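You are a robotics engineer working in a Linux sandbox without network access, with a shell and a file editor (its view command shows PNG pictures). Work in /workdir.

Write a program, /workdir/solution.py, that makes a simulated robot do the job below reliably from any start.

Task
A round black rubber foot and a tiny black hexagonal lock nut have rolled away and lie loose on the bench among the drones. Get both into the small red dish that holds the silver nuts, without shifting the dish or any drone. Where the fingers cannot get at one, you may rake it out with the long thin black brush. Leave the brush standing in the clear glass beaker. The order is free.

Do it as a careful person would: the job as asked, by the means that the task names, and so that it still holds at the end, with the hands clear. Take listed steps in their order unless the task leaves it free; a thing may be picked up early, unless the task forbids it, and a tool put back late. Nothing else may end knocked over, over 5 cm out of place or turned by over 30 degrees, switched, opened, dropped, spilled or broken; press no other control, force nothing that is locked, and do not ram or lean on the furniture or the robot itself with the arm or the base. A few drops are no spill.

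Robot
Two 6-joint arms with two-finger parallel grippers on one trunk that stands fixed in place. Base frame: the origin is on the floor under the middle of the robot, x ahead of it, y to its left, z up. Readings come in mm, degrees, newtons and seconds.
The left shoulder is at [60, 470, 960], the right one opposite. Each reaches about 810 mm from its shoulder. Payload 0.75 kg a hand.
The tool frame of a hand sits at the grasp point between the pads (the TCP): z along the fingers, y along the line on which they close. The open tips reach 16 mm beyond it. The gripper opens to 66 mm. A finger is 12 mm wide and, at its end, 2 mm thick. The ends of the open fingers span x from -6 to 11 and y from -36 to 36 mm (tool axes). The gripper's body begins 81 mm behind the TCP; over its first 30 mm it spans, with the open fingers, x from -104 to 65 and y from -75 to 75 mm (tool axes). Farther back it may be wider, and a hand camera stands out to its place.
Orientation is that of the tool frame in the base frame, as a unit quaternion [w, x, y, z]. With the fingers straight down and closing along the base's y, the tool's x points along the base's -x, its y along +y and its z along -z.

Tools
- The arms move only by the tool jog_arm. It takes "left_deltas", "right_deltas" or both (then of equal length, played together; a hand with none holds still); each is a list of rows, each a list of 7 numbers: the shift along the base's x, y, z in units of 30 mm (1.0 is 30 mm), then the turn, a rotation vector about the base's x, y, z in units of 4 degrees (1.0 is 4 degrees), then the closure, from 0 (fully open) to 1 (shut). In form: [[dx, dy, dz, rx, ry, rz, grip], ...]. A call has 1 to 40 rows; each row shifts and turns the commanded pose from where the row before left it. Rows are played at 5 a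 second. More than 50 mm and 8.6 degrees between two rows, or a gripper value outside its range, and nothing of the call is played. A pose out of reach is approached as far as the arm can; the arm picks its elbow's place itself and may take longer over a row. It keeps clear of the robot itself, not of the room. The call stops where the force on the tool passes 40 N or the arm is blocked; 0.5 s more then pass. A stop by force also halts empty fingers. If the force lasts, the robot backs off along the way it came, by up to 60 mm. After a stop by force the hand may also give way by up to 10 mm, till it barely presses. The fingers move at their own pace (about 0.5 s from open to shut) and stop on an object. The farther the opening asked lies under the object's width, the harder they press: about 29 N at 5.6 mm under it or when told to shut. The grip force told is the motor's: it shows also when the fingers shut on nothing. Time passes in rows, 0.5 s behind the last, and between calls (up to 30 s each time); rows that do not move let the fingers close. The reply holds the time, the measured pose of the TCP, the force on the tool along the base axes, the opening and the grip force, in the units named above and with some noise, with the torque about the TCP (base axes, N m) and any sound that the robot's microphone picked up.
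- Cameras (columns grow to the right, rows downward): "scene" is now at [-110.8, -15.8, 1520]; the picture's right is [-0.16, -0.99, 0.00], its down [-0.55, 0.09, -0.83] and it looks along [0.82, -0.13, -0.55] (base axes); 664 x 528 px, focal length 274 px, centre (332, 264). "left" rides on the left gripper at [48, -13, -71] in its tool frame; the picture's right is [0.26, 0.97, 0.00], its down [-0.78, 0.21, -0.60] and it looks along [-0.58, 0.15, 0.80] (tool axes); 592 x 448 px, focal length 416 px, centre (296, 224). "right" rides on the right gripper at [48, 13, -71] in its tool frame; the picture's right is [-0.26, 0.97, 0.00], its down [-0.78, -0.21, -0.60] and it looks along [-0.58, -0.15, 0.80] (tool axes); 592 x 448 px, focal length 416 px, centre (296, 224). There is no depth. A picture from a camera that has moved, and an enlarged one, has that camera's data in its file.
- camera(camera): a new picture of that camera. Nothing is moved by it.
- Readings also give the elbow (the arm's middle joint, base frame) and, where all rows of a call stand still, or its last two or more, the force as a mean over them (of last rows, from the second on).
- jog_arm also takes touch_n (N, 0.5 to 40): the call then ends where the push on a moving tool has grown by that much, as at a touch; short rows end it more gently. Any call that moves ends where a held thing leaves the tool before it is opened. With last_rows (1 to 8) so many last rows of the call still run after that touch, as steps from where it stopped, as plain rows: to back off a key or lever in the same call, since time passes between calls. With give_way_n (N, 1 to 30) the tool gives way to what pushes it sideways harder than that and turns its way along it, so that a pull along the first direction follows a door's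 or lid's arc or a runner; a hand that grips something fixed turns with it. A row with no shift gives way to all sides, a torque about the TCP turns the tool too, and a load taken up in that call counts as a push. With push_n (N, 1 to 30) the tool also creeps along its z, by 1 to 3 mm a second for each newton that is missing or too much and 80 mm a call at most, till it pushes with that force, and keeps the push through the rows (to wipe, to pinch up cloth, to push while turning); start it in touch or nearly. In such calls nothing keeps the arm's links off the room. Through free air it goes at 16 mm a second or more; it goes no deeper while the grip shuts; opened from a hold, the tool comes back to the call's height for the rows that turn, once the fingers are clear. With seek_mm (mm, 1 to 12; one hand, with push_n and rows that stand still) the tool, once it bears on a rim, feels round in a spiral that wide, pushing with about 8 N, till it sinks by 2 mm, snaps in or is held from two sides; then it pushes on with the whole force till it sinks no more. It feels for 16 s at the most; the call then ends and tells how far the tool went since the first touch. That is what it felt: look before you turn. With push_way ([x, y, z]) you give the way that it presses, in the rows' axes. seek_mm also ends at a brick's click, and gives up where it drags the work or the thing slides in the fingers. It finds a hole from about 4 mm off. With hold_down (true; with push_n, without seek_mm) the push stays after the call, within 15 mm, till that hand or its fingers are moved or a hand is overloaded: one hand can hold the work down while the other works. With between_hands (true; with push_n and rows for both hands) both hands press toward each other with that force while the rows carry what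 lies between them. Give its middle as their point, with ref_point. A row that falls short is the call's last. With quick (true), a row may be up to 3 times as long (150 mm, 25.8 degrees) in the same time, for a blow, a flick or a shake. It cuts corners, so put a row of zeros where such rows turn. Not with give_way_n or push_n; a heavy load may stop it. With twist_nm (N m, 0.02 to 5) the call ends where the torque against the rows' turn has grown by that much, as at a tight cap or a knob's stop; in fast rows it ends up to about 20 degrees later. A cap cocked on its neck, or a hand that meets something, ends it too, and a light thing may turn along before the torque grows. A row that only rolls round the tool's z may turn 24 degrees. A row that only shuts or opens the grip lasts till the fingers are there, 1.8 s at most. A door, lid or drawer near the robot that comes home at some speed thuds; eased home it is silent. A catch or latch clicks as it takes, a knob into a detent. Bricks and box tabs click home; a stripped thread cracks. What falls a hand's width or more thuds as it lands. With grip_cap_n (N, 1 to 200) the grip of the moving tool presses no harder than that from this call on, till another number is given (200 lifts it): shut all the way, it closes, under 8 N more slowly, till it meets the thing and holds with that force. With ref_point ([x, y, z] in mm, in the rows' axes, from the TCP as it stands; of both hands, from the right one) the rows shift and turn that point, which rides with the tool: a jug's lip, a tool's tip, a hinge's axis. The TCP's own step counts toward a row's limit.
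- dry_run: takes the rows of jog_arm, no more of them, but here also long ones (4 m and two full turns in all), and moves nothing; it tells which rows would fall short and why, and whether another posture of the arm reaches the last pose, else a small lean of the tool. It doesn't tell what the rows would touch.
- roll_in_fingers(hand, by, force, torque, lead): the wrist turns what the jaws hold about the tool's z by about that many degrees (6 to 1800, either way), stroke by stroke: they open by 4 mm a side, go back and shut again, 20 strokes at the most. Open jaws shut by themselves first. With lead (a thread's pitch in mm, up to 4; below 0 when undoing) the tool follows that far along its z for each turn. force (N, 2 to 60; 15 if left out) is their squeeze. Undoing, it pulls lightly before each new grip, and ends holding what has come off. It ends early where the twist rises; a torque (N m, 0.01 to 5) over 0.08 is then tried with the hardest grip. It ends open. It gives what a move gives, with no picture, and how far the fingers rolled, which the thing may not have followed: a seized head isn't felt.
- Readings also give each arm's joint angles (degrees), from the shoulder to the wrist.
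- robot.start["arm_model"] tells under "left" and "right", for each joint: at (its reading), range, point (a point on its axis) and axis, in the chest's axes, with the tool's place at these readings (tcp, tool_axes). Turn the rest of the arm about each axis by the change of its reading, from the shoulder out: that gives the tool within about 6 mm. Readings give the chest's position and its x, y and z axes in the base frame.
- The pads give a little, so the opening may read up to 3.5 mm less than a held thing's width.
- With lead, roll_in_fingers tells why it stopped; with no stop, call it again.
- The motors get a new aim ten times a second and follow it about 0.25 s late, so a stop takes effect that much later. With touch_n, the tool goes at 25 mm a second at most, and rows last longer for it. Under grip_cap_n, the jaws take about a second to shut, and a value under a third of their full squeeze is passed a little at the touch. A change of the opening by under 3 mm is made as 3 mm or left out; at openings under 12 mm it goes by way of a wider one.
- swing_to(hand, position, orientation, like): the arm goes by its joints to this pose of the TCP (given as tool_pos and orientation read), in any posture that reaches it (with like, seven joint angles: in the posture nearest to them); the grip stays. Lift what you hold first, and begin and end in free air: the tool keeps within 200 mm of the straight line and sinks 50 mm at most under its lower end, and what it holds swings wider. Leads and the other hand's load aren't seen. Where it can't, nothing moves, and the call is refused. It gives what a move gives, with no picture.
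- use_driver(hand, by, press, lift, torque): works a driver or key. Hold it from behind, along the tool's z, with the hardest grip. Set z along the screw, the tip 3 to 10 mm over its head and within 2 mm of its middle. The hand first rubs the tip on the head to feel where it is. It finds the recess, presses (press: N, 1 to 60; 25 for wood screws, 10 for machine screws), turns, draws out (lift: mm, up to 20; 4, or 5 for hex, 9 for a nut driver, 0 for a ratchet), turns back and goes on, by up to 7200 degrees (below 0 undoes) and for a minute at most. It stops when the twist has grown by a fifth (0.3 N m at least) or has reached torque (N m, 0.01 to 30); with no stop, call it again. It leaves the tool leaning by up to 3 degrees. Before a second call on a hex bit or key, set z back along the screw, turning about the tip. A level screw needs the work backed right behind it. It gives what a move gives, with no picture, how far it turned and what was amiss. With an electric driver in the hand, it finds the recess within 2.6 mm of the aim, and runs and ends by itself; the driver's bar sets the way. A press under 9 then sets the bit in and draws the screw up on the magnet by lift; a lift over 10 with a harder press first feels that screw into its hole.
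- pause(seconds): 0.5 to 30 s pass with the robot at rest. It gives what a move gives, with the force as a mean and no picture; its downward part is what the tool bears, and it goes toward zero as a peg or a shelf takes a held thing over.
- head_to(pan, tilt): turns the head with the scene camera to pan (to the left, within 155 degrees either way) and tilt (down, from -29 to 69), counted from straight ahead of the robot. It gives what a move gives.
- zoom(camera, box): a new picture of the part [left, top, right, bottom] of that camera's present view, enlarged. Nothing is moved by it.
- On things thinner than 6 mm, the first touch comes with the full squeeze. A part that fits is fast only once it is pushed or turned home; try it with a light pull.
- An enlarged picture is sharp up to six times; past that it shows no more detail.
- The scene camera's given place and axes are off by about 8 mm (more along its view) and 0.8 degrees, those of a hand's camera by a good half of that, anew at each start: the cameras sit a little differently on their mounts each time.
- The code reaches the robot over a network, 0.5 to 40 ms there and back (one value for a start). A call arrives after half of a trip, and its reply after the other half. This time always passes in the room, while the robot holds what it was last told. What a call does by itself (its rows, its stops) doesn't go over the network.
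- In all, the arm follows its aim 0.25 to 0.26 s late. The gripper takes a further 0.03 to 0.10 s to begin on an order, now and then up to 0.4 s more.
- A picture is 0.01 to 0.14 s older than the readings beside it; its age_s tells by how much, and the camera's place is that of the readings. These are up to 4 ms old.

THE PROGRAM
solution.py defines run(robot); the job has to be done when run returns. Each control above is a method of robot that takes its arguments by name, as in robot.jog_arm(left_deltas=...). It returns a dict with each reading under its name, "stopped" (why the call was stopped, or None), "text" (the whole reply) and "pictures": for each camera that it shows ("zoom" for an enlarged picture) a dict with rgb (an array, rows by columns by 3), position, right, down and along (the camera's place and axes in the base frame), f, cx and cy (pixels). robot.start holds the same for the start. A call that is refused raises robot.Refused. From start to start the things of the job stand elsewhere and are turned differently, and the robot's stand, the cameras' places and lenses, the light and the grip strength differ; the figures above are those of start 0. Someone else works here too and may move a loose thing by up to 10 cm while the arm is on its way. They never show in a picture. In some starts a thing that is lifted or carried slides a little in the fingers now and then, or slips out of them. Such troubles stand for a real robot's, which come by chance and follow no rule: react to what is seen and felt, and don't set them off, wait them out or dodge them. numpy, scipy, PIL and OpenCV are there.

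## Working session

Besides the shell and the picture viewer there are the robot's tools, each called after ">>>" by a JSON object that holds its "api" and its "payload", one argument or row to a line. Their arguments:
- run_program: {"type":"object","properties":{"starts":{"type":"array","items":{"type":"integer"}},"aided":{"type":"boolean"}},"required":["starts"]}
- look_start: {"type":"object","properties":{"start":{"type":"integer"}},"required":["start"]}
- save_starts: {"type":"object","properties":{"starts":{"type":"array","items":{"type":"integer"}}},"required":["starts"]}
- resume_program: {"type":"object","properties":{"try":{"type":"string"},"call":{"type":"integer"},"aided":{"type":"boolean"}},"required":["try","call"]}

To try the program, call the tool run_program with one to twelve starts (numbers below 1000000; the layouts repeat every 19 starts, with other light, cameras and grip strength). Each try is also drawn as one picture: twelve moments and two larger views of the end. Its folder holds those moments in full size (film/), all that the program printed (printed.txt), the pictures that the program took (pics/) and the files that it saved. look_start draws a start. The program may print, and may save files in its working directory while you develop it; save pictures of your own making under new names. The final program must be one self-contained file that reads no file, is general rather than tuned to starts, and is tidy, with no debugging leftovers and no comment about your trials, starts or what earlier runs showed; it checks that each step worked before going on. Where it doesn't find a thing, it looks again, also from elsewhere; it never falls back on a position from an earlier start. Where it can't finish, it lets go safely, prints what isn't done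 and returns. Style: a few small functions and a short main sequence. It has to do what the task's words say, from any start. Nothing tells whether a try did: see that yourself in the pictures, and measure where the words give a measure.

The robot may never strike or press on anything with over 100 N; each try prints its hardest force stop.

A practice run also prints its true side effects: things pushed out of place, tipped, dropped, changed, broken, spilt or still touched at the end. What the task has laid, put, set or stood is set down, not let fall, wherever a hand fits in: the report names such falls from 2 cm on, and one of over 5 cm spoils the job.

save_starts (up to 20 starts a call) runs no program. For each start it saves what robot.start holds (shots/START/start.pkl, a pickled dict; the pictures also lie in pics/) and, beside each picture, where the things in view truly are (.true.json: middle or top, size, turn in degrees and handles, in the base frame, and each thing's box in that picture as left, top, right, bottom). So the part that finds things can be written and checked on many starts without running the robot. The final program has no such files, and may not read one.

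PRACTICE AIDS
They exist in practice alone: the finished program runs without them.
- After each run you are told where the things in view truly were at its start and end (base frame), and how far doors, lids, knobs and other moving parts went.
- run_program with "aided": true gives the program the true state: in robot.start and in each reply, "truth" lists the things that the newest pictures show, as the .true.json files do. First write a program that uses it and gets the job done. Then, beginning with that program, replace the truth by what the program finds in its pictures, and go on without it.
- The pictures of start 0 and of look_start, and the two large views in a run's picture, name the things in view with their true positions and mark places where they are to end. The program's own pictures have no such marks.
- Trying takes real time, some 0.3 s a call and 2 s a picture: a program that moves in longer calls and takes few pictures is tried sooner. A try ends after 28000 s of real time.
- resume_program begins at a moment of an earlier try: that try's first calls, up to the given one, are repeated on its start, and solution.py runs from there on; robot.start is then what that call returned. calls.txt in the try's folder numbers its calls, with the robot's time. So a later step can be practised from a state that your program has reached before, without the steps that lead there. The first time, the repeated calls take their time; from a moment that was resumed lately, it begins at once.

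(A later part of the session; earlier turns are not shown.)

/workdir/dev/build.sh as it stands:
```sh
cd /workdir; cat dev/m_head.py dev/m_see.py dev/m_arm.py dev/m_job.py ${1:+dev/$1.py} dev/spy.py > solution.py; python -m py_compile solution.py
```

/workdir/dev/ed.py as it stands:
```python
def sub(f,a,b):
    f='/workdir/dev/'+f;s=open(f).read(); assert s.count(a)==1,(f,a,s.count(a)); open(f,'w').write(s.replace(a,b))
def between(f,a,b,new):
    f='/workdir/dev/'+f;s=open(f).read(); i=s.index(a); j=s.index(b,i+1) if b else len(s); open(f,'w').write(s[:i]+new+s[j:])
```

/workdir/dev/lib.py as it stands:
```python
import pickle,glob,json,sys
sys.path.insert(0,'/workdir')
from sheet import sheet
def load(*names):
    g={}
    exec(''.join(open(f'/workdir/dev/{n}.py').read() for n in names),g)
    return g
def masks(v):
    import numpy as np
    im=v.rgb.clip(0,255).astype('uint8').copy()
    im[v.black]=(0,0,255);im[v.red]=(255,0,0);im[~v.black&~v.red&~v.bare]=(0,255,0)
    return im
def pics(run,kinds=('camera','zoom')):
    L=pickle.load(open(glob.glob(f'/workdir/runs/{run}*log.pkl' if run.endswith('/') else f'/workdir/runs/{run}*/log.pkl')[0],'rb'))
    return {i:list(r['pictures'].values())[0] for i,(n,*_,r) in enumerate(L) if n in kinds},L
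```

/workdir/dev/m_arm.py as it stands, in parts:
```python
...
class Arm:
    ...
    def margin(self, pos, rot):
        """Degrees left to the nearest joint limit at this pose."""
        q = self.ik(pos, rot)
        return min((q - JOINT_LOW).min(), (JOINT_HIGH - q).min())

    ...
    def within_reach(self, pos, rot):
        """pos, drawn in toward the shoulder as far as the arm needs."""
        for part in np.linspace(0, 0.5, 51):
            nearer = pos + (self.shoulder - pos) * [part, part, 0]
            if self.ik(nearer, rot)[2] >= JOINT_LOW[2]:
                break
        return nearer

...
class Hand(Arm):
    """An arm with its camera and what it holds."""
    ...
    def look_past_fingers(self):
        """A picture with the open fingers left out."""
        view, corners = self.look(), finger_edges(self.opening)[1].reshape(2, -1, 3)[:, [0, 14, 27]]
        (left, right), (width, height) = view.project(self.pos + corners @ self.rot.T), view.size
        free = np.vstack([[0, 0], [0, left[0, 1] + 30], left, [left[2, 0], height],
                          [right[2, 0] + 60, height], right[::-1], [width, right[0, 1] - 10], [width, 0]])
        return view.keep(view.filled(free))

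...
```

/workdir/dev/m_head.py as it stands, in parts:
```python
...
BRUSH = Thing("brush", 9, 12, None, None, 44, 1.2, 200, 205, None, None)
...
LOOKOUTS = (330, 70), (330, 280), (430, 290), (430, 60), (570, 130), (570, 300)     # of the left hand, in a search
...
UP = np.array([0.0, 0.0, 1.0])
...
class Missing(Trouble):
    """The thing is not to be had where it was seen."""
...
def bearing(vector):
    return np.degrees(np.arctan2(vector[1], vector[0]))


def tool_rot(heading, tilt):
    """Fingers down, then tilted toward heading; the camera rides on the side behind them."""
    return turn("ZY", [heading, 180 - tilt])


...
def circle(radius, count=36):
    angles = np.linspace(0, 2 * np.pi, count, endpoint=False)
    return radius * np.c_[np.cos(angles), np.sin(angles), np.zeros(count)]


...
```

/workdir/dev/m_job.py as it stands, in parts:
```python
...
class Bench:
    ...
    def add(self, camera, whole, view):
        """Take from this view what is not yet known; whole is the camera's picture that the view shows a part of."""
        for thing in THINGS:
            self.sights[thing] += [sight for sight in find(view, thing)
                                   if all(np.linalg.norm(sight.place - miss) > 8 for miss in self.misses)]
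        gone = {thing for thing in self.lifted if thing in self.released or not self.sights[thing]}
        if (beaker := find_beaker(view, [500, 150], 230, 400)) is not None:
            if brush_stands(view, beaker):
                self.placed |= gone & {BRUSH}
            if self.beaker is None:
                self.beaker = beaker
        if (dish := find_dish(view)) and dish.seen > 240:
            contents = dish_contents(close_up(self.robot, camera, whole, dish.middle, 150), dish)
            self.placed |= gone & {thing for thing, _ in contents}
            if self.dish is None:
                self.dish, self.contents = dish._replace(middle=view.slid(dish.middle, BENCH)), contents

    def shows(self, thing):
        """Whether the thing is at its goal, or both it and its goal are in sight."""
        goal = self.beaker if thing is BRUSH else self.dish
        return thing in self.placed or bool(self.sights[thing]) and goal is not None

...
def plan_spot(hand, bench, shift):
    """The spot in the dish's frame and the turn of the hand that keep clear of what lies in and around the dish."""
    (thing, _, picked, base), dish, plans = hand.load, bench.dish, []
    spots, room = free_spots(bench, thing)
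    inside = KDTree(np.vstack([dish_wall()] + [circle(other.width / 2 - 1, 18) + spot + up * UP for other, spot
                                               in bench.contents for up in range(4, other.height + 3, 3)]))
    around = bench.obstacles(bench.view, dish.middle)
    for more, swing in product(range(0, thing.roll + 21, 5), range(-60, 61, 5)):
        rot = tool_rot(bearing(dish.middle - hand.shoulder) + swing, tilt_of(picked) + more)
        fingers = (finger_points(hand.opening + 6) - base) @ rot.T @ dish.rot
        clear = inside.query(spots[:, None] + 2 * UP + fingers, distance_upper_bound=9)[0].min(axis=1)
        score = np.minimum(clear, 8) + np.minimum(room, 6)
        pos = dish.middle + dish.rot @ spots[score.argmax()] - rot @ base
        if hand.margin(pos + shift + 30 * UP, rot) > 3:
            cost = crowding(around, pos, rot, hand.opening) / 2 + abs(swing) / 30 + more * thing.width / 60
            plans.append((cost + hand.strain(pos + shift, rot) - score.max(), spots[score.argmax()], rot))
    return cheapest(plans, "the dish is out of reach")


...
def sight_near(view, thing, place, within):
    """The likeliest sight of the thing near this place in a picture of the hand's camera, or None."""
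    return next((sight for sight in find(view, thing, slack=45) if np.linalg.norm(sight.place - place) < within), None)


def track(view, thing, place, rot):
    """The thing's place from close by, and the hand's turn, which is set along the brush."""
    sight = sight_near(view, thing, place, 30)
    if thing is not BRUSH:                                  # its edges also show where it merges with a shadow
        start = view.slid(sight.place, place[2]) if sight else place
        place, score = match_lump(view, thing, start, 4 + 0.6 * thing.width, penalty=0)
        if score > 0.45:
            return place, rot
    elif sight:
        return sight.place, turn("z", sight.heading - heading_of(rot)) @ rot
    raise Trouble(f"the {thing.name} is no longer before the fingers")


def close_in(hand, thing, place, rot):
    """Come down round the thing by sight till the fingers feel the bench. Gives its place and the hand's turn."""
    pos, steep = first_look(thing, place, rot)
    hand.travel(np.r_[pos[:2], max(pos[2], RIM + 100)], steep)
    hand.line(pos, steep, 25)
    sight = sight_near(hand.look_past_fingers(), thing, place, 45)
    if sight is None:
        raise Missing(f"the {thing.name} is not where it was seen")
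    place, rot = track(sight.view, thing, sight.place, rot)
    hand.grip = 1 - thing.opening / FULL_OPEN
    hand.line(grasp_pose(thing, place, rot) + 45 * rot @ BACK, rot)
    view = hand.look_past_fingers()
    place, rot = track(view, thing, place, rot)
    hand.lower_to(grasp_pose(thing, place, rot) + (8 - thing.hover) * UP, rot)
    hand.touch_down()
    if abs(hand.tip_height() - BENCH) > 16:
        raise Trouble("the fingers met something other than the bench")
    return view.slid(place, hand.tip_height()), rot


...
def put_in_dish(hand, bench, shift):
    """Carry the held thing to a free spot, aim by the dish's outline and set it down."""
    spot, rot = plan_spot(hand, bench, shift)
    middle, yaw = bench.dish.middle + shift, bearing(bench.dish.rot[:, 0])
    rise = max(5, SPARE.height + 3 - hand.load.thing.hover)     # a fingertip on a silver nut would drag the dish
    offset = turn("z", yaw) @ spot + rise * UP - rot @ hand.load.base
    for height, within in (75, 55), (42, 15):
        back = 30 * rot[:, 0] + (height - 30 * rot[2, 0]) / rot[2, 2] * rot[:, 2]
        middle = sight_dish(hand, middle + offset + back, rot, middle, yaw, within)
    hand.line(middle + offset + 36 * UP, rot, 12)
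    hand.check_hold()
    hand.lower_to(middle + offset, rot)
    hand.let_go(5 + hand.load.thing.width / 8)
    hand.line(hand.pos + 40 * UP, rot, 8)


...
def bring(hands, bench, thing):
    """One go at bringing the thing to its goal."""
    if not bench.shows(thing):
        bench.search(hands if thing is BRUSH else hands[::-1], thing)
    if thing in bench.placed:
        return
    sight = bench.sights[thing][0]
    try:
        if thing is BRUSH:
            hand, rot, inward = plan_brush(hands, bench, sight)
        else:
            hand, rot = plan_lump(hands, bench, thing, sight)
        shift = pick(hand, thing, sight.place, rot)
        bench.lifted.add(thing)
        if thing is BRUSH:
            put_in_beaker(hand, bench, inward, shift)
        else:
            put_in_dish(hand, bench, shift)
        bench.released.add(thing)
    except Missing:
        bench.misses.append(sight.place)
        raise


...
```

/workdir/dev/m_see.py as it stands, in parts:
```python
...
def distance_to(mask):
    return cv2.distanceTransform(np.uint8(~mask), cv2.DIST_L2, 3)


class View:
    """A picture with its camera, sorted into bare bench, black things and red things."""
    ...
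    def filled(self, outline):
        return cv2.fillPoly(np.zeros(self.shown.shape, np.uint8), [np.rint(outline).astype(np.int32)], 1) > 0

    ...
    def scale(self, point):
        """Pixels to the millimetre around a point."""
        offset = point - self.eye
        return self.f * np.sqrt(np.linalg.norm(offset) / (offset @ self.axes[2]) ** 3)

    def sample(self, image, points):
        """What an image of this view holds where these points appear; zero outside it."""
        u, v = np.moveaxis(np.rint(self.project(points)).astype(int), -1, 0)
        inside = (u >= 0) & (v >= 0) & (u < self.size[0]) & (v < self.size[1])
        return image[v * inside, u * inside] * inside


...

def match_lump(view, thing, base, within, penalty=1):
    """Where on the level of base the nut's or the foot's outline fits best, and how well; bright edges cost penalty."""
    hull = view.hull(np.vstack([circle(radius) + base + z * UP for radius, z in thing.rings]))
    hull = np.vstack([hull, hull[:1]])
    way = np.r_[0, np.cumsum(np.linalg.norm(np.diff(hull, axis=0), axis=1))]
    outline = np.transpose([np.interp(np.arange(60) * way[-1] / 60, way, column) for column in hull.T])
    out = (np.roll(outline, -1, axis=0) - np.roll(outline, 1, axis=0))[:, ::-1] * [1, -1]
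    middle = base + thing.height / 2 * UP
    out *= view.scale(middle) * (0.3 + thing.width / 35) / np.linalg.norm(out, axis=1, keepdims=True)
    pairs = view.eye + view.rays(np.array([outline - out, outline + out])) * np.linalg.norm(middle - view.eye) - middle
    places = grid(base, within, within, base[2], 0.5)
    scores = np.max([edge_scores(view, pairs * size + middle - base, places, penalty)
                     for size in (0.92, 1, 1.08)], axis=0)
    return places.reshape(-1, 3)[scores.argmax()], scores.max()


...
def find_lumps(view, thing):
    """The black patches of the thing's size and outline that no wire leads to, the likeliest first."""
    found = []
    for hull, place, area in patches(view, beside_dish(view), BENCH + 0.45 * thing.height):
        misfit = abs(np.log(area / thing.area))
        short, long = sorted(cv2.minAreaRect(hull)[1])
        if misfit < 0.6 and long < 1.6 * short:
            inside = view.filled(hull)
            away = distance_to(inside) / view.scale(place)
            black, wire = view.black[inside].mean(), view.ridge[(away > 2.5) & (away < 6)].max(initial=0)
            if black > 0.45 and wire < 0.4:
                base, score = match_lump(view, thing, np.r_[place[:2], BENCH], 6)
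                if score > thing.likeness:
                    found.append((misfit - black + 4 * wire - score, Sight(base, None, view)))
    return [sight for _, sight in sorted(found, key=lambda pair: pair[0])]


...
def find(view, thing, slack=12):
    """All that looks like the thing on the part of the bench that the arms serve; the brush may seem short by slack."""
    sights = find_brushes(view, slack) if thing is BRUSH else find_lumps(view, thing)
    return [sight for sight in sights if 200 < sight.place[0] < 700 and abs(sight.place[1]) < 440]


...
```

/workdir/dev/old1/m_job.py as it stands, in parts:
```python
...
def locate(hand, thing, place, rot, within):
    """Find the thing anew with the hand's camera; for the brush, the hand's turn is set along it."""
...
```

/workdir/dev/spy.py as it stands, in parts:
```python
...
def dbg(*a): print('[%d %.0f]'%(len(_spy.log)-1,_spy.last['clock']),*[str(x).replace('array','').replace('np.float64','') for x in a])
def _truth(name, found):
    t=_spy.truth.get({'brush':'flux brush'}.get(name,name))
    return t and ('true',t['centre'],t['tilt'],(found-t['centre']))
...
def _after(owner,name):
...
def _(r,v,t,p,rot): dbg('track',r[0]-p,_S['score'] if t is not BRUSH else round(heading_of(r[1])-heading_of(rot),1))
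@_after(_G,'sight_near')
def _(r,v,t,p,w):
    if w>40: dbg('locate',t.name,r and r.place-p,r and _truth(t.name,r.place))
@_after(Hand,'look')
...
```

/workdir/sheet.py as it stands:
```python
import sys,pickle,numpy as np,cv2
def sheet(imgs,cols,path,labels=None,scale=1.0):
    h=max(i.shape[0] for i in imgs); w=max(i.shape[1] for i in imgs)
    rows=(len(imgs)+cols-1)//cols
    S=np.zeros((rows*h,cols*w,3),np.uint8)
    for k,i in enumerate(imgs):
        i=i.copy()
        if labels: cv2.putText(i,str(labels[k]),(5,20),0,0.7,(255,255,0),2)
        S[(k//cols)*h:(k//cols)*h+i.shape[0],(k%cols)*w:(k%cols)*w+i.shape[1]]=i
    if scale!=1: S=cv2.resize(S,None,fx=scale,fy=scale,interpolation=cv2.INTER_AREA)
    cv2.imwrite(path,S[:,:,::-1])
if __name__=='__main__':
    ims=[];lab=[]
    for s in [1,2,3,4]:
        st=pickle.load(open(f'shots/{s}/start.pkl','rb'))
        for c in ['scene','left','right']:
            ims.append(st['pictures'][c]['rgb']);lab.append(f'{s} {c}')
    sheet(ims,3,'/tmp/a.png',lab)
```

```bash
cd /workdir/dev; python3 - <<'E'
from ed import *
sub('m_see.py','''def match_lump(view, thing, base, within, penalty=1):
    """Where on the level of base the nut's or the foot's outline fits best, and how well; bright edges cost penalty."""
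    hull = view.hull(np.vstack([circle(radius) + base + z * UP for radius, z in thing.rings]))
''','''def lump_hull(view, thing, base):
    return view.hull(np.vstack([circle(radius) + base + z * UP for radius, z in thing.rings]))


def wire_at(view, hull, place):
    """How clearly a thin dark line leads to this patch, as one does to a drone's aerial."""
    away = distance_to(view.filled(hull)) / view.scale(place)
    return view.ridge[(away > 2.5) & (away < 6)].max(initial=0)


def match_lump(view, thing, base, within, penalty=1):
    """Where on the level of base the nut's or the foot's outline fits best, and how well; bright edges cost penalty."""
    hull = lump_hull(view, thing, base)
''')
sub('m_see.py','''            inside = view.filled(hull)
            away = distance_to(inside) / view.scale(place)
            black, wire = view.black[inside].mean(), view.ridge[(away > 2.5) & (away < 6)].max(initial=0)
''','''            black, wire = view.black[view.filled(hull)].mean(), wire_at(view, hull, place)
''')
sub('m_job.py','''def track(view''','''def locate(view, thing, place):
    """The thing's place in the first picture that the hand's camera takes of it."""
    if sight := sight_near(view, thing, place, 60):
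        return sight.place
    if thing is not BRUSH:                                  # a shadow may join it to a neighbour
        place, score = match_lump(view, thing, place, 35)
        if score > 0.74 and wire_at(view, lump_hull(view, thing, place), place) < 0.4:
            return place
    raise Missing(f"the {thing.name} is not where it was seen")


def track(view''')
sub('m_job.py','''    sight = sight_near(hand.look_past_fingers(), thing, place, 45)
    if sight is None:
        raise Missing(f"the {thing.name} is not where it was seen")
    place, rot = track(sight.view, thing, sight.place, rot)
''','''    view = hand.look_past_fingers()
    place, rot = track(view, thing, locate(view, thing, place), rot)
''')
sub('m_job.py','''            self.sights[thing] += [sight for sight in find(view, thing)
                                   if all(np.linalg.norm(sight.place - miss) > 8 for miss in self.misses)]
''','''            self.sights[thing] += [sight for sight in find(view, thing) if not self.missed(sight)]
''')
sub('m_job.py','''    def shows(self''','''    def missed(self, sight):
        """Whether the same sight from the same viewpoint has led to nothing before."""
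        return any(np.linalg.norm(sight.place - miss.place) < 8 and np.linalg.norm(sight.view.eye - miss.view.eye) < 30
                   for miss in self.misses)

    def shows(self''')
sub('m_job.py','bench.misses.append(sight.place)','bench.misses.append(sight)')
sub('m_job.py','score = np.minimum(clear, 8) + np.minimum(room, 6)','score = np.minimum(clear, 8) + 2 * np.minimum(room, 6)')
sub('m_job.py','SPARE.height + 3 - hand','SPARE.height + 5 - hand')
sub('spy.py','''@_after(_G,'sight_near')
def _(r,v,t,p,w):
    if w>40: dbg('locate',t.name,r and r.place-p,r and _truth(t.name,r.place))''','''@_after(_G,'locate')
def _(r,v,t,p): dbg('locate',t.name,r-p,_truth(t.name,r))''')
E
awk 'length>120' m_[hsaj]*.py; cd ..; sh dev/build.sh; cat dev/t31.py | head -40
```

```text
import sys;sys.path.insert(0,'/workdir/dev')
from lib import *
G=load('m_head','m_see','m_arm','m_job');globals().update(G)
np.set_printoptions(suppress=True,precision=0,linewidth=200)
rng=np.random.default_rng(int(sys.argv[1]));seen={}
for d in sorted(glob.glob('/workdir/runs/02[1-4]*')+glob.glob('/workdir/runs/03*')): seen[int(d.split('start')[1])%19]=d
class R: pass
for lay,d in sorted(seen.items()):
    L=pickle.load(open(d+'/log.pkl','rb'));r=R();r.start=L[0][2]
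    hands=[Hand(r,s) for s in('left','right')];T={}
    for e in L[:11]:
        for t in e[2].get('truth') or []: T.setdefault(t['name'],t)
    out=[]
    for rep in range(2):
        e=np.r_[rng.uniform(-30,30),rng.uniform(-25,25),0];mv=np.r_[rng.uniform(-70,70,2)*rep,0]
        at=lambda n:np.r_[T[n]['centre'][:2],BENCH]+e
        b=R();b.placed=set();b.dish=Dish(at('nut dish'),turn('z',T['nut dish']['yaw']),300,0);b.view=R();b.view.eye=np.array([-100,0,1500.])
        b.contents=[(SPARE,np.array([x,y,0.])) for x,y in((-1,-18),(-21,11),(22,-17),(-25,-15),(28,16),(1,18))]
        b.obstacles=lambda v,p:KDTree(np.array([[0,0,0.]]));b.beaker=at('lab beaker')+95*UP
        for t,n in((NUT,'lock nut'),(FOOT,'rubber foot')):
            s=Sight((at(n) if n in T else at('flux brush')+[13,-365,0])+mv,None,None)
            try:
                h,rot=plan_lump(hands,b,t,s);pos=grasp_pose(t,s.place,rot);h.load=Load(t,pos,rot,(s.place-pos)@rot);h.opening=t.width-2
                spot,r2=plan_spot(h,b,-e);p2=b.dish.middle+b.dish.rot@spot-e-r2@h.load.base
                back=30*r2[:,0]+(75-30*r2[2,0])/r2[2,2]*r2[:,2]
                out.append(f'{n[0]}:{h.side[0]} {tilt_of(rot):.0f}>{tilt_of(r2):.0f} lift{h.margin(pos+t.lift*UP,rot):.0f} m{h.margin(p2,r2):.0f}/{h.margin(p2+back+10*UP,r2):.0f}')
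            except Trouble as x: out.append(f'FAIL {x} {s.place}')
        try: plan_brush(hands,b,Sight(at('flux brush')+[0,42,0]+mv,-90,None))
        except Trouble as x: out.append(f'FAIL {x} {at("flux brush")+mv}')
    print(lay,' | '.join(out),flush=True)
```

```bash
cd /workdir; cat > dev/t41.py <<'E'
import sys;sys.path.insert(0,'/workdir/dev')
from lib import *
import numpy as np,types
globals().update(load('m_head','m_see','m_arm'))
L=pickle.load(open('/workdir/runs/035_start73/log.pkl','rb'));st=L[0][2]
rb=types.SimpleNamespace(start=st);rng=np.random.default_rng(0)
N=3000
mid=np.c_[rng.uniform(310,560,N),rng.uniform(-100,380,N),np.full(N,905)];a=rng.uniform(0,2*np.pi,N);a[:N//2]=np.pi/2
d=np.c_[np.cos(a),np.sin(a),0*a];n=np.c_[-np.sin(a),np.cos(a),0*a]
B=np.array([mid+d*u+n*w for u in(-90,-45,0,45,90) for w in(-12,12)])
nut=np.c_[rng.uniform(270,620,N),rng.uniform(-400,400,N),np.full(N,905)];NP=np.array([nut+o for o in circle(12,6)])
def view(side,place,off):
    h=Hand(rb,side);p=dict(st['pictures'][side]);rel=np.array([p[k] for k in('right','down','along')])@h.rot;m=(p['position']-h.pos)@h.rot
    rot=tool_rot(bearing(place-h.shoulder),0);pos=h.within_reach(place+rot@off,rot);h.pos,h.rot=pos,rot
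    p['right'],p['down'],p['along']=rel@rot.T;p['position']=pos+rot@m;h.look=lambda:View(p)
    return h.look_past_fingers(),h.margin(pos,rot)
def cover(look,off):
    cb=np.zeros(N);cn=np.zeros(N);mm=[]
    for side,s in('left',1),('right',-1):
        for x,y in look:
            v,m=view(side,np.array([x,y*s,900.]),off);mm.append(round(m))
            cb+=v.sample(v.shown,B).all(0);cn+=v.sample(v.shown,NP).all(0)
    print(off,len(look),'brush',(cb>0).mean().round(2),(cb>1).mean().round(2),'nut',(cn>0).mean().round(2),(cn>1).mean().round(2),mm[:len(look)])
cover(LOOKOUTS,[75,0,-260])
for off in [75,0,-260],[45,0,-260],[45,0,-300],[20,0,-260]:
  for look in LOOKOUTS,((330,60),(330,180),(330,300),(440,300),(440,180),(440,60),(570,130),(570,300)):
    cover(look,off)
E
python3 dev/t41.py
```

```text
[75, 0, -260] 6 brush 0.85 0.59 nut 0.96 0.8 [7, 14, 13, 0, 3, 2]
[75, 0, -260] 6 brush 0.85 0.59 nut 0.96 0.8 [7, 14, 13, 0, 3, 2]
[75, 0, -260] 8 brush 0.91 0.67 nut 0.99 0.87 [6, 13, 13, 13, 8, 2, 3, 2]
[45, 0, -260] 6 brush 0.78 0.58 nut 0.94 0.76 [1, 14, 11, 2, 2, 1]
[45, 0, -260] 8 brush 0.85 0.64 nut 0.97 0.83 [1, 12, 14, 11, 1, 2, 2, 1]
[45, 0, -300] 6 brush 0.87 0.68 nut 0.95 0.81 [-1, 5, 1, -1, -1, -1]
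[45, 0, -300] 8 brush 0.89 0.71 nut 0.96 0.85 [-2, 3, 6, 1, -1, -1, -1, -1]
[20, 0, -260] 6 brush 0.77 0.57 nut 0.92 0.73 [2, 14, 9, 2, 2, 0]
[20, 0, -260] 8 brush 0.81 0.61 nut 0.93 0.8 [1, 11, 14, 9, 2, 2, 2, 0]
```

```bash
cd /workdir; cat dev/m_head.py; wc dev/m_*.py
```

```text
"""Put the rubber foot and the lock nut into the red dish and stand the brush in the beaker.

The head camera finds the things, a hand's camera steers the last of the way, and the fingers feel for the bench.
After every go the head camera checks what is done. Lengths are in mm and angles in degrees.
"""
from collections import namedtuple
from itertools import product

import cv2
import numpy as np
from scipy.optimize import least_squares
from scipy.spatial import ConvexHull, KDTree
from scipy.spatial.transform import Rotation

# area: of the outline; likeness: the least match of that outline; opening and hover: of the fingers round the thing
# and over the bench; squeeze (N), lift and roll: how it may be carried; rings: radius and height of level cuts
Thing = namedtuple("Thing", "name width height area likeness opening hover squeeze lift roll rings")
Dish = namedtuple("Dish", "middle rot seen misfit")         # seen: the length of outline that fits
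Sight = namedtuple("Sight", "place heading view")
Load = namedtuple("Load", "thing pos rot base")             # the pose of the pick; the thing's base in the tool frame

NUT = Thing("lock nut", 11, 8, 77, 0.5, 31, 1.2, 11, 62, 40, ((5, 0), (5.1, 0.9), (4.1, 5.2), (3, 7.7)))
FOOT = Thing("rubber foot", 25, 23, 570, 0.78, 45, 9, 200, 55, 0, ((9, 0), (11.6, 4), (11.8, 17.3), (5.8, 21.8)))
BRUSH = Thing("brush", 9, 12, None, None, 44, 1.2, 200, 205, None, None)
SPARE = NUT._replace(name="silver nut")
THINGS = NUT, FOOT, BRUSH
BENCH, RIM = 900.0, 995.0                                   # heights of the bench top and of the beaker's rim
BEAKER_RADIUS = 35
DISH_CORE = np.array([36.3, 31.7, 0])                       # from the dish's middle to that of a rounded corner
NECK, HANDLE = 21, 130                                      # from the brush's head to the grip and to its end
LOOKOUTS = (330, 70), (330, 280), (430, 290), (430, 60), (570, 130), (570, 300)     # of the left hand, in a search
TRIES, ROUNDS = 3, 2

UP = np.array([0.0, 0.0, 1.0])
BACK = np.array([0.3, 0.0, -1.0])                           # way out from a thing that keeps it in sight, tool frame
FULL_OPEN = 66.0
JOINT_LOW = np.array([-170, -95, 40, -170, 12, -168])
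JOINT_HIGH = np.array([170, 66, 165, 170, 122, 168])
FRICTION = np.array([0.13, 1.0, 0.42, 0.1, 0.25, 0.15])     # how far a moving joint trails
SAG = np.array([0, -1.15, -0.25, 0, -0.05, 0])              # how far the weight pulls it off
FINGER_SIDES = (([7, 4.9, 16], [14, 8.9, -6], [0.4, 0.4, 0.6]),     # a fingertip's outline: from, to, outward
                ([7, 0, 16], [-1.8, 0, 16], [0, -0.8, 0.3]),
                ([-1.8, 0, 16], [-8.4, 1.8, -6], [0, -0.9, 0]))


class Trouble(Exception):
    """A step did not work; the caller looks again and retries."""


class Missing(Trouble):
    """The thing is not to be had where it was seen."""


# ---------------------------------------------------------------- shapes


def turn(axes, degrees):
    return Rotation.from_euler(axes, degrees, degrees=True).as_matrix()


def bearing(vector):
    return np.degrees(np.arctan2(vector[1], vector[0]))


def tool_rot(heading, tilt):
    """Fingers down, then tilted toward heading; the camera rides on the side behind them."""
    return turn("ZY", [heading, 180 - tilt])


def heading_of(rot):
    return bearing(rot[:, 2] - rot[:, 0])


def tilt_of(rot):
    return np.degrees(np.arctan2(np.hypot(*rot[:2, 2]), -rot[2, 2]))


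def circle(radius, count=36):
    angles = np.linspace(0, 2 * np.pi, count, endpoint=False)
    return radius * np.c_[np.cos(angles), np.sin(angles), np.zeros(count)]


def grid(middle, half_x, half_y, z, step=1.0):
    x, y = np.meshgrid(np.arange(-half_x, half_x + step, step), np.arange(-half_y, half_y + step, step))
    return np.dstack([x + middle[0], y + middle[1], np.full(x.shape, z)])


def dish_ring(radius, z):
    """The corners of a level line round the dish, in its own frame."""
    ring = circle(1, 24) @ turn("z", 7.5)
    return ring * radius + np.sign(ring) * DISH_CORE + z * UP


def dish_wall():
    """Points in the dish's wall, in its own frame."""
    plan = grid([0, 0], 52, 48, 0, 2).reshape(-1, 3)
    out = np.linalg.norm(np.maximum(abs(plan) - DISH_CORE, 0), axis=1)
    return np.vstack([plan[(out > 9) & (out < 15.5)] + up * UP for up in (2, 8, 15, 22)])


def finger_edges(opening):
    """Points just inside and just outside the outline of both fingertips, in the tool frame."""
    edge = np.array([np.vstack([np.linspace(start, end, 14) + way * np.array(out) for start, end, out in FINGER_SIDES])
                     for way in (-1, 1)])
    return np.hstack([(edge + [0, opening / 2, 0]) * [1, side, 1] for side in (-1, 1)])


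def finger_points(opening):
    """Points on the fingers, in the tool frame."""
    return np.array([(2.5 + x * (4.5 + 0.35 * up), side * (opening / 2 + 2 + 0.2 * up), 16 - up)
                     for up, x, side in product((0, 4, 8, 14, 20, 30, 45, 65), (-1, 0, 1), (-1, 1))])


def hand_points(opening):
    """Points on the fingers and under the gripper's body and camera, in the tool frame."""
    body, camera = grid([-20, 0], 85, 76.5, -81, 17), grid([65, 0], 0, 76.5, -111, 17)
    return np.vstack([finger_points(opening), body.reshape(-1, 3), camera.reshape(-1, 3)])
  214  1170 10321 dev/m_arm.py
  117   786  5277 dev/m_head.py
  343  2280 16997 dev/m_job.py
  308  2055 16447 dev/m_see.py
   39   285  2107 dev/m_view.py
 1021  6576 51149 total
```

```bash
cd /workdir; cat dev/m_see.py
```

```text
# ---------------------------------------------------------------- seeing


def disc(radius):
    return cv2.getStructuringElement(cv2.MORPH_ELLIPSE, (2 * int(radius) + 1,) * 2)


def outlines(mask):
    """The outline of each patch of a mask, also of those that lie in another's hole."""
    found, tree = cv2.findContours(np.uint8(mask), cv2.RETR_CCOMP, cv2.CHAIN_APPROX_NONE)
    return [points[:, 0] for i, points in enumerate(found) if tree[0, i, 3] < 0 and len(points) > 12]


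def distance_to(mask):
    return cv2.distanceTransform(np.uint8(~mask), cv2.DIST_L2, 3)


class View:
    """A picture with its camera, sorted into bare bench, black things and red things."""

    def __init__(self, picture):
        self.eye = np.array(picture["position"], float)
        self.axes = np.array([picture["right"], picture["down"], picture["along"]])
        self.f, self.middle = picture["f"], np.array([picture["cx"], picture["cy"]]) - 0.5
        self.rgb = cv2.GaussianBlur(picture["rgb"].astype(np.float32), (0, 0), 0.9) + 2
        self.size = np.array(self.rgb.shape[1::-1])
        self.shown = np.ones(self.rgb.shape[:2], bool)
        r, g, b = self.rgb.transpose(2, 0, 1)
        beige = (g > 70) & (g > 0.8 * r) & (b > 0.55 * r) & (b < 0.98 * r)
        r, g, b = (self.rgb / (np.median(self.rgb[beige], axis=0) if beige.any() else 150)).transpose(2, 0, 1)
        coarse = cv2.resize(g, None, fx=0.125, fy=0.125, interpolation=cv2.INTER_AREA)
        light = cv2.blur(cv2.morphologyEx(coarse, cv2.MORPH_CLOSE, disc(14)), (5, 5))
        shade = g / np.maximum(cv2.resize(light, tuple(self.size)), 0.55)
        tone = shade * (1 - 1.6 * np.clip(b / r - 1.05, 0, 0.22))
        coloured = (r > 1.25 * g + 0.03) | (g > 1.25 * r + 0.03)
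        self.ridge = cv2.morphologyEx(shade, cv2.MORPH_BLACKHAT, disc(3))       # thin dark lines
        self.red = r > 1.55 * g + 0.04
        self.black = (tone < 0.36) & ~coloured
        self.bare = (tone >= 0.36) & ~coloured & ((b < 1.25 * r + 0.02) | (self.rgb[..., 0] > 235))

    def keep(self, shown):
        """Leave out all but this part of the picture."""
        self.shown, self.black, self.red = shown, self.black & shown, self.red & shown
        return self

    def project(self, points):
        local = (points - self.eye) @ self.axes.T
        return local[..., :2] / np.maximum(local[..., 2:], 1) * self.f + self.middle

    def hull(self, points):
        """The outline in the picture of a body with these points."""
        return cv2.convexHull(self.project(points).astype(np.float32))[:, 0]

    def filled(self, outline):
        return cv2.fillPoly(np.zeros(self.shown.shape, np.uint8), [np.rint(outline).astype(np.int32)], 1) > 0

    def rays(self, pixels):
        rays = (pixels - self.middle) / self.f @ self.axes[:2] + self.axes[2]
        return rays / np.linalg.norm(rays, axis=-1, keepdims=True)

    def on_level(self, pixels, z):
        """Where the rays through these pixels meet the height z."""
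        rays = self.rays(pixels)
        return self.eye + rays * (z - self.eye[2]) / np.minimum(rays[..., 2:], -0.01)

    def slid(self, point, z):
        """The point, moved along its ray to the height z."""
        return self.on_level(self.project(point), z)

    def scale(self, point):
        """Pixels to the millimetre around a point."""
        offset = point - self.eye
        return self.f * np.sqrt(np.linalg.norm(offset) / (offset @ self.axes[2]) ** 3)

    def sample(self, image, points):
        """What an image of this view holds where these points appear; zero outside it."""
        u, v = np.moveaxis(np.rint(self.project(points)).astype(int), -1, 0)
        inside = (u >= 0) & (v >= 0) & (u < self.size[0]) & (v < self.size[1])
        return image[v * inside, u * inside] * inside


def head_view(robot):
    """The head camera's picture, and the bench top in it enlarged in three parts that are set side by side."""
    whole = View(robot.camera(camera="scene")["pictures"]["scene"])
    top, (width, height) = whole.project(np.array([730, 0, RIM]))[1], whole.size * 5 / 16
    parts = [robot.zoom(camera="scene", box=[left, top, left + width, top + height])["pictures"]["zoom"]
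             for left in whole.size[0] / 2 + width * np.array([-1.5, -0.5, 0.5])]
    view = View(dict(parts[0], rgb=np.hstack([part["rgb"] for part in parts])))
    labels = cv2.connectedComponents(np.uint8(view.bare), connectivity=4)[1]
    bench = labels == np.bincount(labels[labels > 0], minlength=2)[1:].argmax() + 1
    return whole, view.keep(np.maximum.accumulate(bench[::-1])[::-1])


def close_up(robot, camera, view, point, half):
    """An enlargement of the camera's view that reaches half millimetres to either side of the point."""
    size = view.size * min(2 * half * view.scale(point) / view.size[0], 1)
    corner = np.clip(view.project(point) - size / 2, 0, view.size - size)
    near = View(robot.zoom(camera=camera, box=np.r_[corner, corner + size].round(2).tolist())["pictures"]["zoom"])
    near.eye = view.eye
    return near


def patches(view, mask, z):
    """Hull, place (at the height z) and area in mm2 of each patch that lies wholly in the picture."""
    for outline in outlines(mask):
        hull = cv2.convexHull(outline)[:, 0]
        moments = cv2.moments(hull)
        if moments["m00"] > 20 and (hull > 0).all() and (hull < view.size - 1).all():
            place = view.on_level(np.array([moments["m10"], moments["m01"]]) / moments["m00"], z)
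            yield hull, place, moments["m00"] / view.scale(place) ** 2


def edge_scores(view, pairs, places, penalty=1):
    """For each place of a grid, the share of the pairs of points that straddle a dark thing's edge when set there."""
    inner, outer = view.sample(np.log(view.rgb.max(axis=2)), places[:, :, None, None] + pairs).transpose(2, 0, 1, 3)
    return cv2.GaussianBlur(np.clip(2 * (outer - inner), -penalty, 1).mean(axis=2), (0, 0), 1.0)


def lump_hull(view, thing, base):
    return view.hull(np.vstack([circle(radius) + base + z * UP for radius, z in thing.rings]))


def wire_at(view, hull, place):
    """How clearly a thin dark line leads to this patch, as one does to a drone's aerial."""
    away = distance_to(view.filled(hull)) / view.scale(place)
    return view.ridge[(away > 2.5) & (away < 6)].max(initial=0)


def match_lump(view, thing, base, within, penalty=1):
    """Where on the level of base the nut's or the foot's outline fits best, and how well; bright edges cost penalty."""
    hull = lump_hull(view, thing, base)
    hull = np.vstack([hull, hull[:1]])
    way = np.r_[0, np.cumsum(np.linalg.norm(np.diff(hull, axis=0), axis=1))]
    outline = np.transpose([np.interp(np.arange(60) * way[-1] / 60, way, column) for column in hull.T])
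    out = (np.roll(outline, -1, axis=0) - np.roll(outline, 1, axis=0))[:, ::-1] * [1, -1]
    middle = base + thing.height / 2 * UP
    out *= view.scale(middle) * (0.3 + thing.width / 35) / np.linalg.norm(out, axis=1, keepdims=True)
    pairs = view.eye + view.rays(np.array([outline - out, outline + out])) * np.linalg.norm(middle - view.eye) - middle
    places = grid(base, within, within, base[2], 0.5)
    scores = np.max([edge_scores(view, pairs * size + middle - base, places, penalty)
                     for size in (0.92, 1, 1.08)], axis=0)
    return places.reshape(-1, 3)[scores.argmax()], scores.max()


def beside_dish(view):
    """What stands on the bench, less the dish and the dark seam round it, which would join it to its neighbours."""
    for outline in sorted(outlines(view.red), key=cv2.contourArea)[-1:]:
        scale = view.scale(view.on_level(outline.mean(axis=0), BENCH + 15))
        if cv2.contourArea(outline) > 2000 * scale ** 2:
            return ~view.bare & (distance_to(view.filled(cv2.convexHull(outline)[:, 0])) > 3 * scale)
    return ~view.bare


def find_lumps(view, thing):
    """The black patches of the thing's size and outline that no wire leads to, the likeliest first."""
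    found = []
    for hull, place, area in patches(view, beside_dish(view), BENCH + 0.45 * thing.height):
        misfit = abs(np.log(area / thing.area))
        short, long = sorted(cv2.minAreaRect(hull)[1])
        if misfit < 0.6 and long < 1.6 * short:
            black, wire = view.black[view.filled(hull)].mean(), wire_at(view, hull, place)
            if black > 0.45 and wire < 0.4:
                base, score = match_lump(view, thing, np.r_[place[:2], BENCH], 6)
                if score > thing.likeness:
                    found.append((misfit - black + 4 * wire - score, Sight(base, None, view)))
    return [sight for _, sight in sorted(found, key=lambda pair: pair[0])]


def as_brush(points, slack):
    """If these points of a 0.5 mm grid form a head and a handle: where the two meet, and the handle's heading."""
    handle = points
    for _ in range(3):
        if len(handle) < 1000:
            return None
        middle, axis = handle.mean(axis=0), np.linalg.eigh(np.cov(handle.T))[1][:, 2]
        along = (points - middle) @ axis
        slices = ((along - along.min()) / 2).astype(int)
        widths = np.bincount(slices) / 8
        wide = widths > np.median(widths) + 7
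        handle = points[~wide[slices] & (widths[slices] > 0.7 * np.median(widths))]
    if 4 < np.median(widths) < 14.5 and 0.02 < wide.mean() < 0.33:
        start = min(along[wide[slices]], key=abs)
        if abs(along - start).max() > HANDLE - slack:
            return np.r_[(middle + start * axis)[:2], BENCH], bearing(-start * axis)
    return None


def find_brushes(view, slack):
    """The long black patches that have the shape of the lying brush."""
    for outline in outlines(view.black):
        rim = view.on_level(outline, BENCH + 6)[:, :2]
        low, high = rim.min(axis=0), rim.max(axis=0)
        if 90 < np.linalg.norm(high - low) < 260:
            places = grid((low + high) / 2, *(high - low) / 2, BENCH + 6, 0.5)
            if found := as_brush(places[view.sample(view.filled(outline), places)], slack):
                yield Sight(*found, view)


def find(view, thing, slack=12):
    """All that looks like the thing on the part of the bench that the arms serve; the brush may seem short by slack."""
    sights = find_brushes(view, slack) if thing is BRUSH else find_lumps(view, thing)
    return [sight for sight in sights if 200 < sight.place[0] < 700 and abs(sight.place[1]) < 440]


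def fit_dish(view, middle, yaw):
    """Fit the dish to the red outline. Where something hides a part, the outline runs inside and counts for little."""
    shell, scale = np.vstack([dish_ring(14.7, 8), dish_ring(15.4, 17), dish_ring(13.5, 22.2)]), view.scale(middle)
    solid = cv2.morphologyEx(np.uint8(view.red), cv2.MORPH_OPEN, disc(2 * scale))
    outline = np.vstack([np.zeros((0, 2), int)] + outlines(solid))
    near = np.linalg.norm(view.on_level(outline, middle[2] + 15) - middle, axis=1) < 110
    outline = outline[near & ((outline > 1) & (outline < view.size - 2)).all(axis=1)][::3]

    def pose(change):
        return middle + change[:3], turn("zxy", change[3:] + [yaw, 0, 0])

    def gaps(change, give_outside, give_inside):
        pos, rot = pose(change)
        sides = ConvexHull(view.project(shell @ rot.T + pos)).equations
        outside = (outline @ sides[:, :2].T + sides[:, 2]).max(axis=1) / scale
        give = np.where(outside > 0, give_outside, give_inside)
        return np.r_[give * np.arctan(outside / give), change / [100, 100, 8, 20, 1, 1]]

    change = np.zeros(6)
    for give in (20, 2), (4, 0.7), (0.5, 0.5):
        fit = least_squares(gaps, change, args=give, max_nfev=30)
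        change = fit.x
    return Dish(*pose(change), (abs(fit.fun[:-6]) < 0.5).sum() * 3 / scale, fit.cost)


def find_dish(view):
    """The fitted dish, if the largest red patch has its size."""
    for outline in sorted(outlines(view.red), key=cv2.contourArea)[-1:]:
        (x, y), sides, yaw = cv2.minAreaRect(view.on_level(outline, BENCH + 15)[:, :2].astype(np.float32))
        if 85 < min(sides) and max(sides) < 140:
            fits = [fit_dish(view, np.array([x, y, BENCH]), yaw + extra) for extra in (0, 90)]
            return min(fits, key=lambda dish: dish.misfit)
    return None


def dish_contents(view, dish):
    """The things that show in the dish, each with its spot in the dish's frame."""
    scale, mouth = view.scale(dish.middle), view.filled(view.hull(dish_ring(10, 22) @ dish.rot.T + dish.middle))
    glow = view.rgb[..., 0] * mouth / np.percentile(view.rgb[mouth, 0], 70)
    dark, dim = mouth & (glow < 0.25), glow < 0.65 * cv2.morphologyEx(glow, cv2.MORPH_CLOSE, disc(7 * scale))
    rest, spots, contents = mouth & (dark | dim | ~view.red), grid([0, 0], 41, 36, 0).reshape(-1, 3), []
    for thing, mask, needed in (FOOT, rest, 0.8), (NUT, dark, 0.14), (SPARE, rest, 0.6):
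        body = np.vstack([circle(radius * part, 12) + (z + 2) * UP for radius, z in thing.rings for part in (0.5, 1)])
        points = (spots[:, None] + body) @ dish.rot.T + dish.middle
        while (cover := view.sample(mask & rest, points).mean(axis=1)).max() > needed:
            contents.append((thing, spots[cover.argmax()]))
            rest = rest & (distance_to(view.filled(view.hull(points[cover.argmax()]))) > scale * thing.width / 10)
    return contents


def clutter(view, place):
    """Points that may belong to something other than the thing at this place."""
    labels = cv2.connectedComponents(np.uint8(view.shown & ~view.bare))[1]
    others, points = (labels > 0) & ~np.isin(labels, view.sample(labels, circle(2.5) + place + 4 * UP)), []
    if dish := find_dish(view):
        wall, middle = dish_wall() @ dish.rot.T, view.slid(dish.middle, BENCH)
        others &= distance_to(view.filled(view.hull(wall + dish.middle))) > 8 * view.scale(middle)
        if np.linalg.norm(place - middle) > 30:
            points.append(wall + middle)
    for up in range(8, 90, 8):
        if up <= 16:                                        # higher than that, a thing needs something under it
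            places = grid(place, 180, 180, BENCH, 3).reshape(-1, 3)
        places = places[view.sample(others, places + up * UP)]
        points.append(places + up * UP)
    return np.vstack(points)


def find_beaker(view, middle, half_x, half_y):
    """The middle of the beaker's rim, which shows as a thin dark ring, or None."""
    places, score = grid(middle, half_x, half_y, RIM), 0
    lines = view.sample(np.clip(view.ridge / 0.1, 0, 1), places).astype(np.float32)
    for radius in BEAKER_RADIUS + np.array([-1, 1, 3]):
        off = abs(np.linalg.norm(grid([0, 0], 46, 46, 0), axis=2) - radius)
        on, beside = off < 1, (off > 4) & (off < 8)
        ring = on / on.sum() - 1.5 * beside / beside.sum()
        score = np.maximum(score, cv2.filter2D(lines, -1, ring, borderType=cv2.BORDER_CONSTANT))
    return places.reshape(-1, 3)[score.argmax()] if score.max() > 0.29 else None


def clear_sight(view, point):
    """The least shift of the point toward the camera, on its level, after which nothing black lies behind it."""
    scale = view.scale(point)
    room = distance_to(cv2.morphologyEx(np.uint8(view.black), cv2.MORPH_OPEN, disc(2 * scale)) > 0) / scale
    shifts = np.arange(0, 101, 10)[:, None] * turn("z", bearing(view.eye - point))[:, 0]
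    return shifts[np.minimum(view.sample(room, point + shifts), 25).argmax()]


def brush_end(view, before, expected):
    """The point nearest to the expected one on the ray through the hanging brush's lower end, or None."""
    pixels = np.dstack(np.meshgrid(*map(np.arange, view.size)))
    new = view.black & (view.rgb[..., 1] < 0.6 * before.sample(before.rgb[..., 1], view.on_level(pixels, RIM)))
    rays = view.rays(pixels[cv2.morphologyEx(np.uint8(new), cv2.MORPH_OPEN, disc(2 * view.scale(expected))) > 0])
    points = view.eye + rays * (rays @ (expected - view.eye))[:, None]
    points = points[np.linalg.norm(points - expected, axis=1) < 50]
    return points[np.argsort(points[:, 2])[:40]].mean(axis=0) if len(points) > 100 else None


def brush_stands(view, beaker):
    """Whether a black rod runs from the beaker's floor to its rim; the scale on the glass may hide a part of it."""
    floor = np.vstack([circle(radius) for radius in range(4, 29, 4)]) + [*beaker[:2], BENCH + 6]
    rods = np.linspace(floor[:, None], beaker + circle(BEAKER_RADIUS - 4, 72), 20)
    return view.sample(view.black, rods).mean(axis=0).max() > 0.55
```

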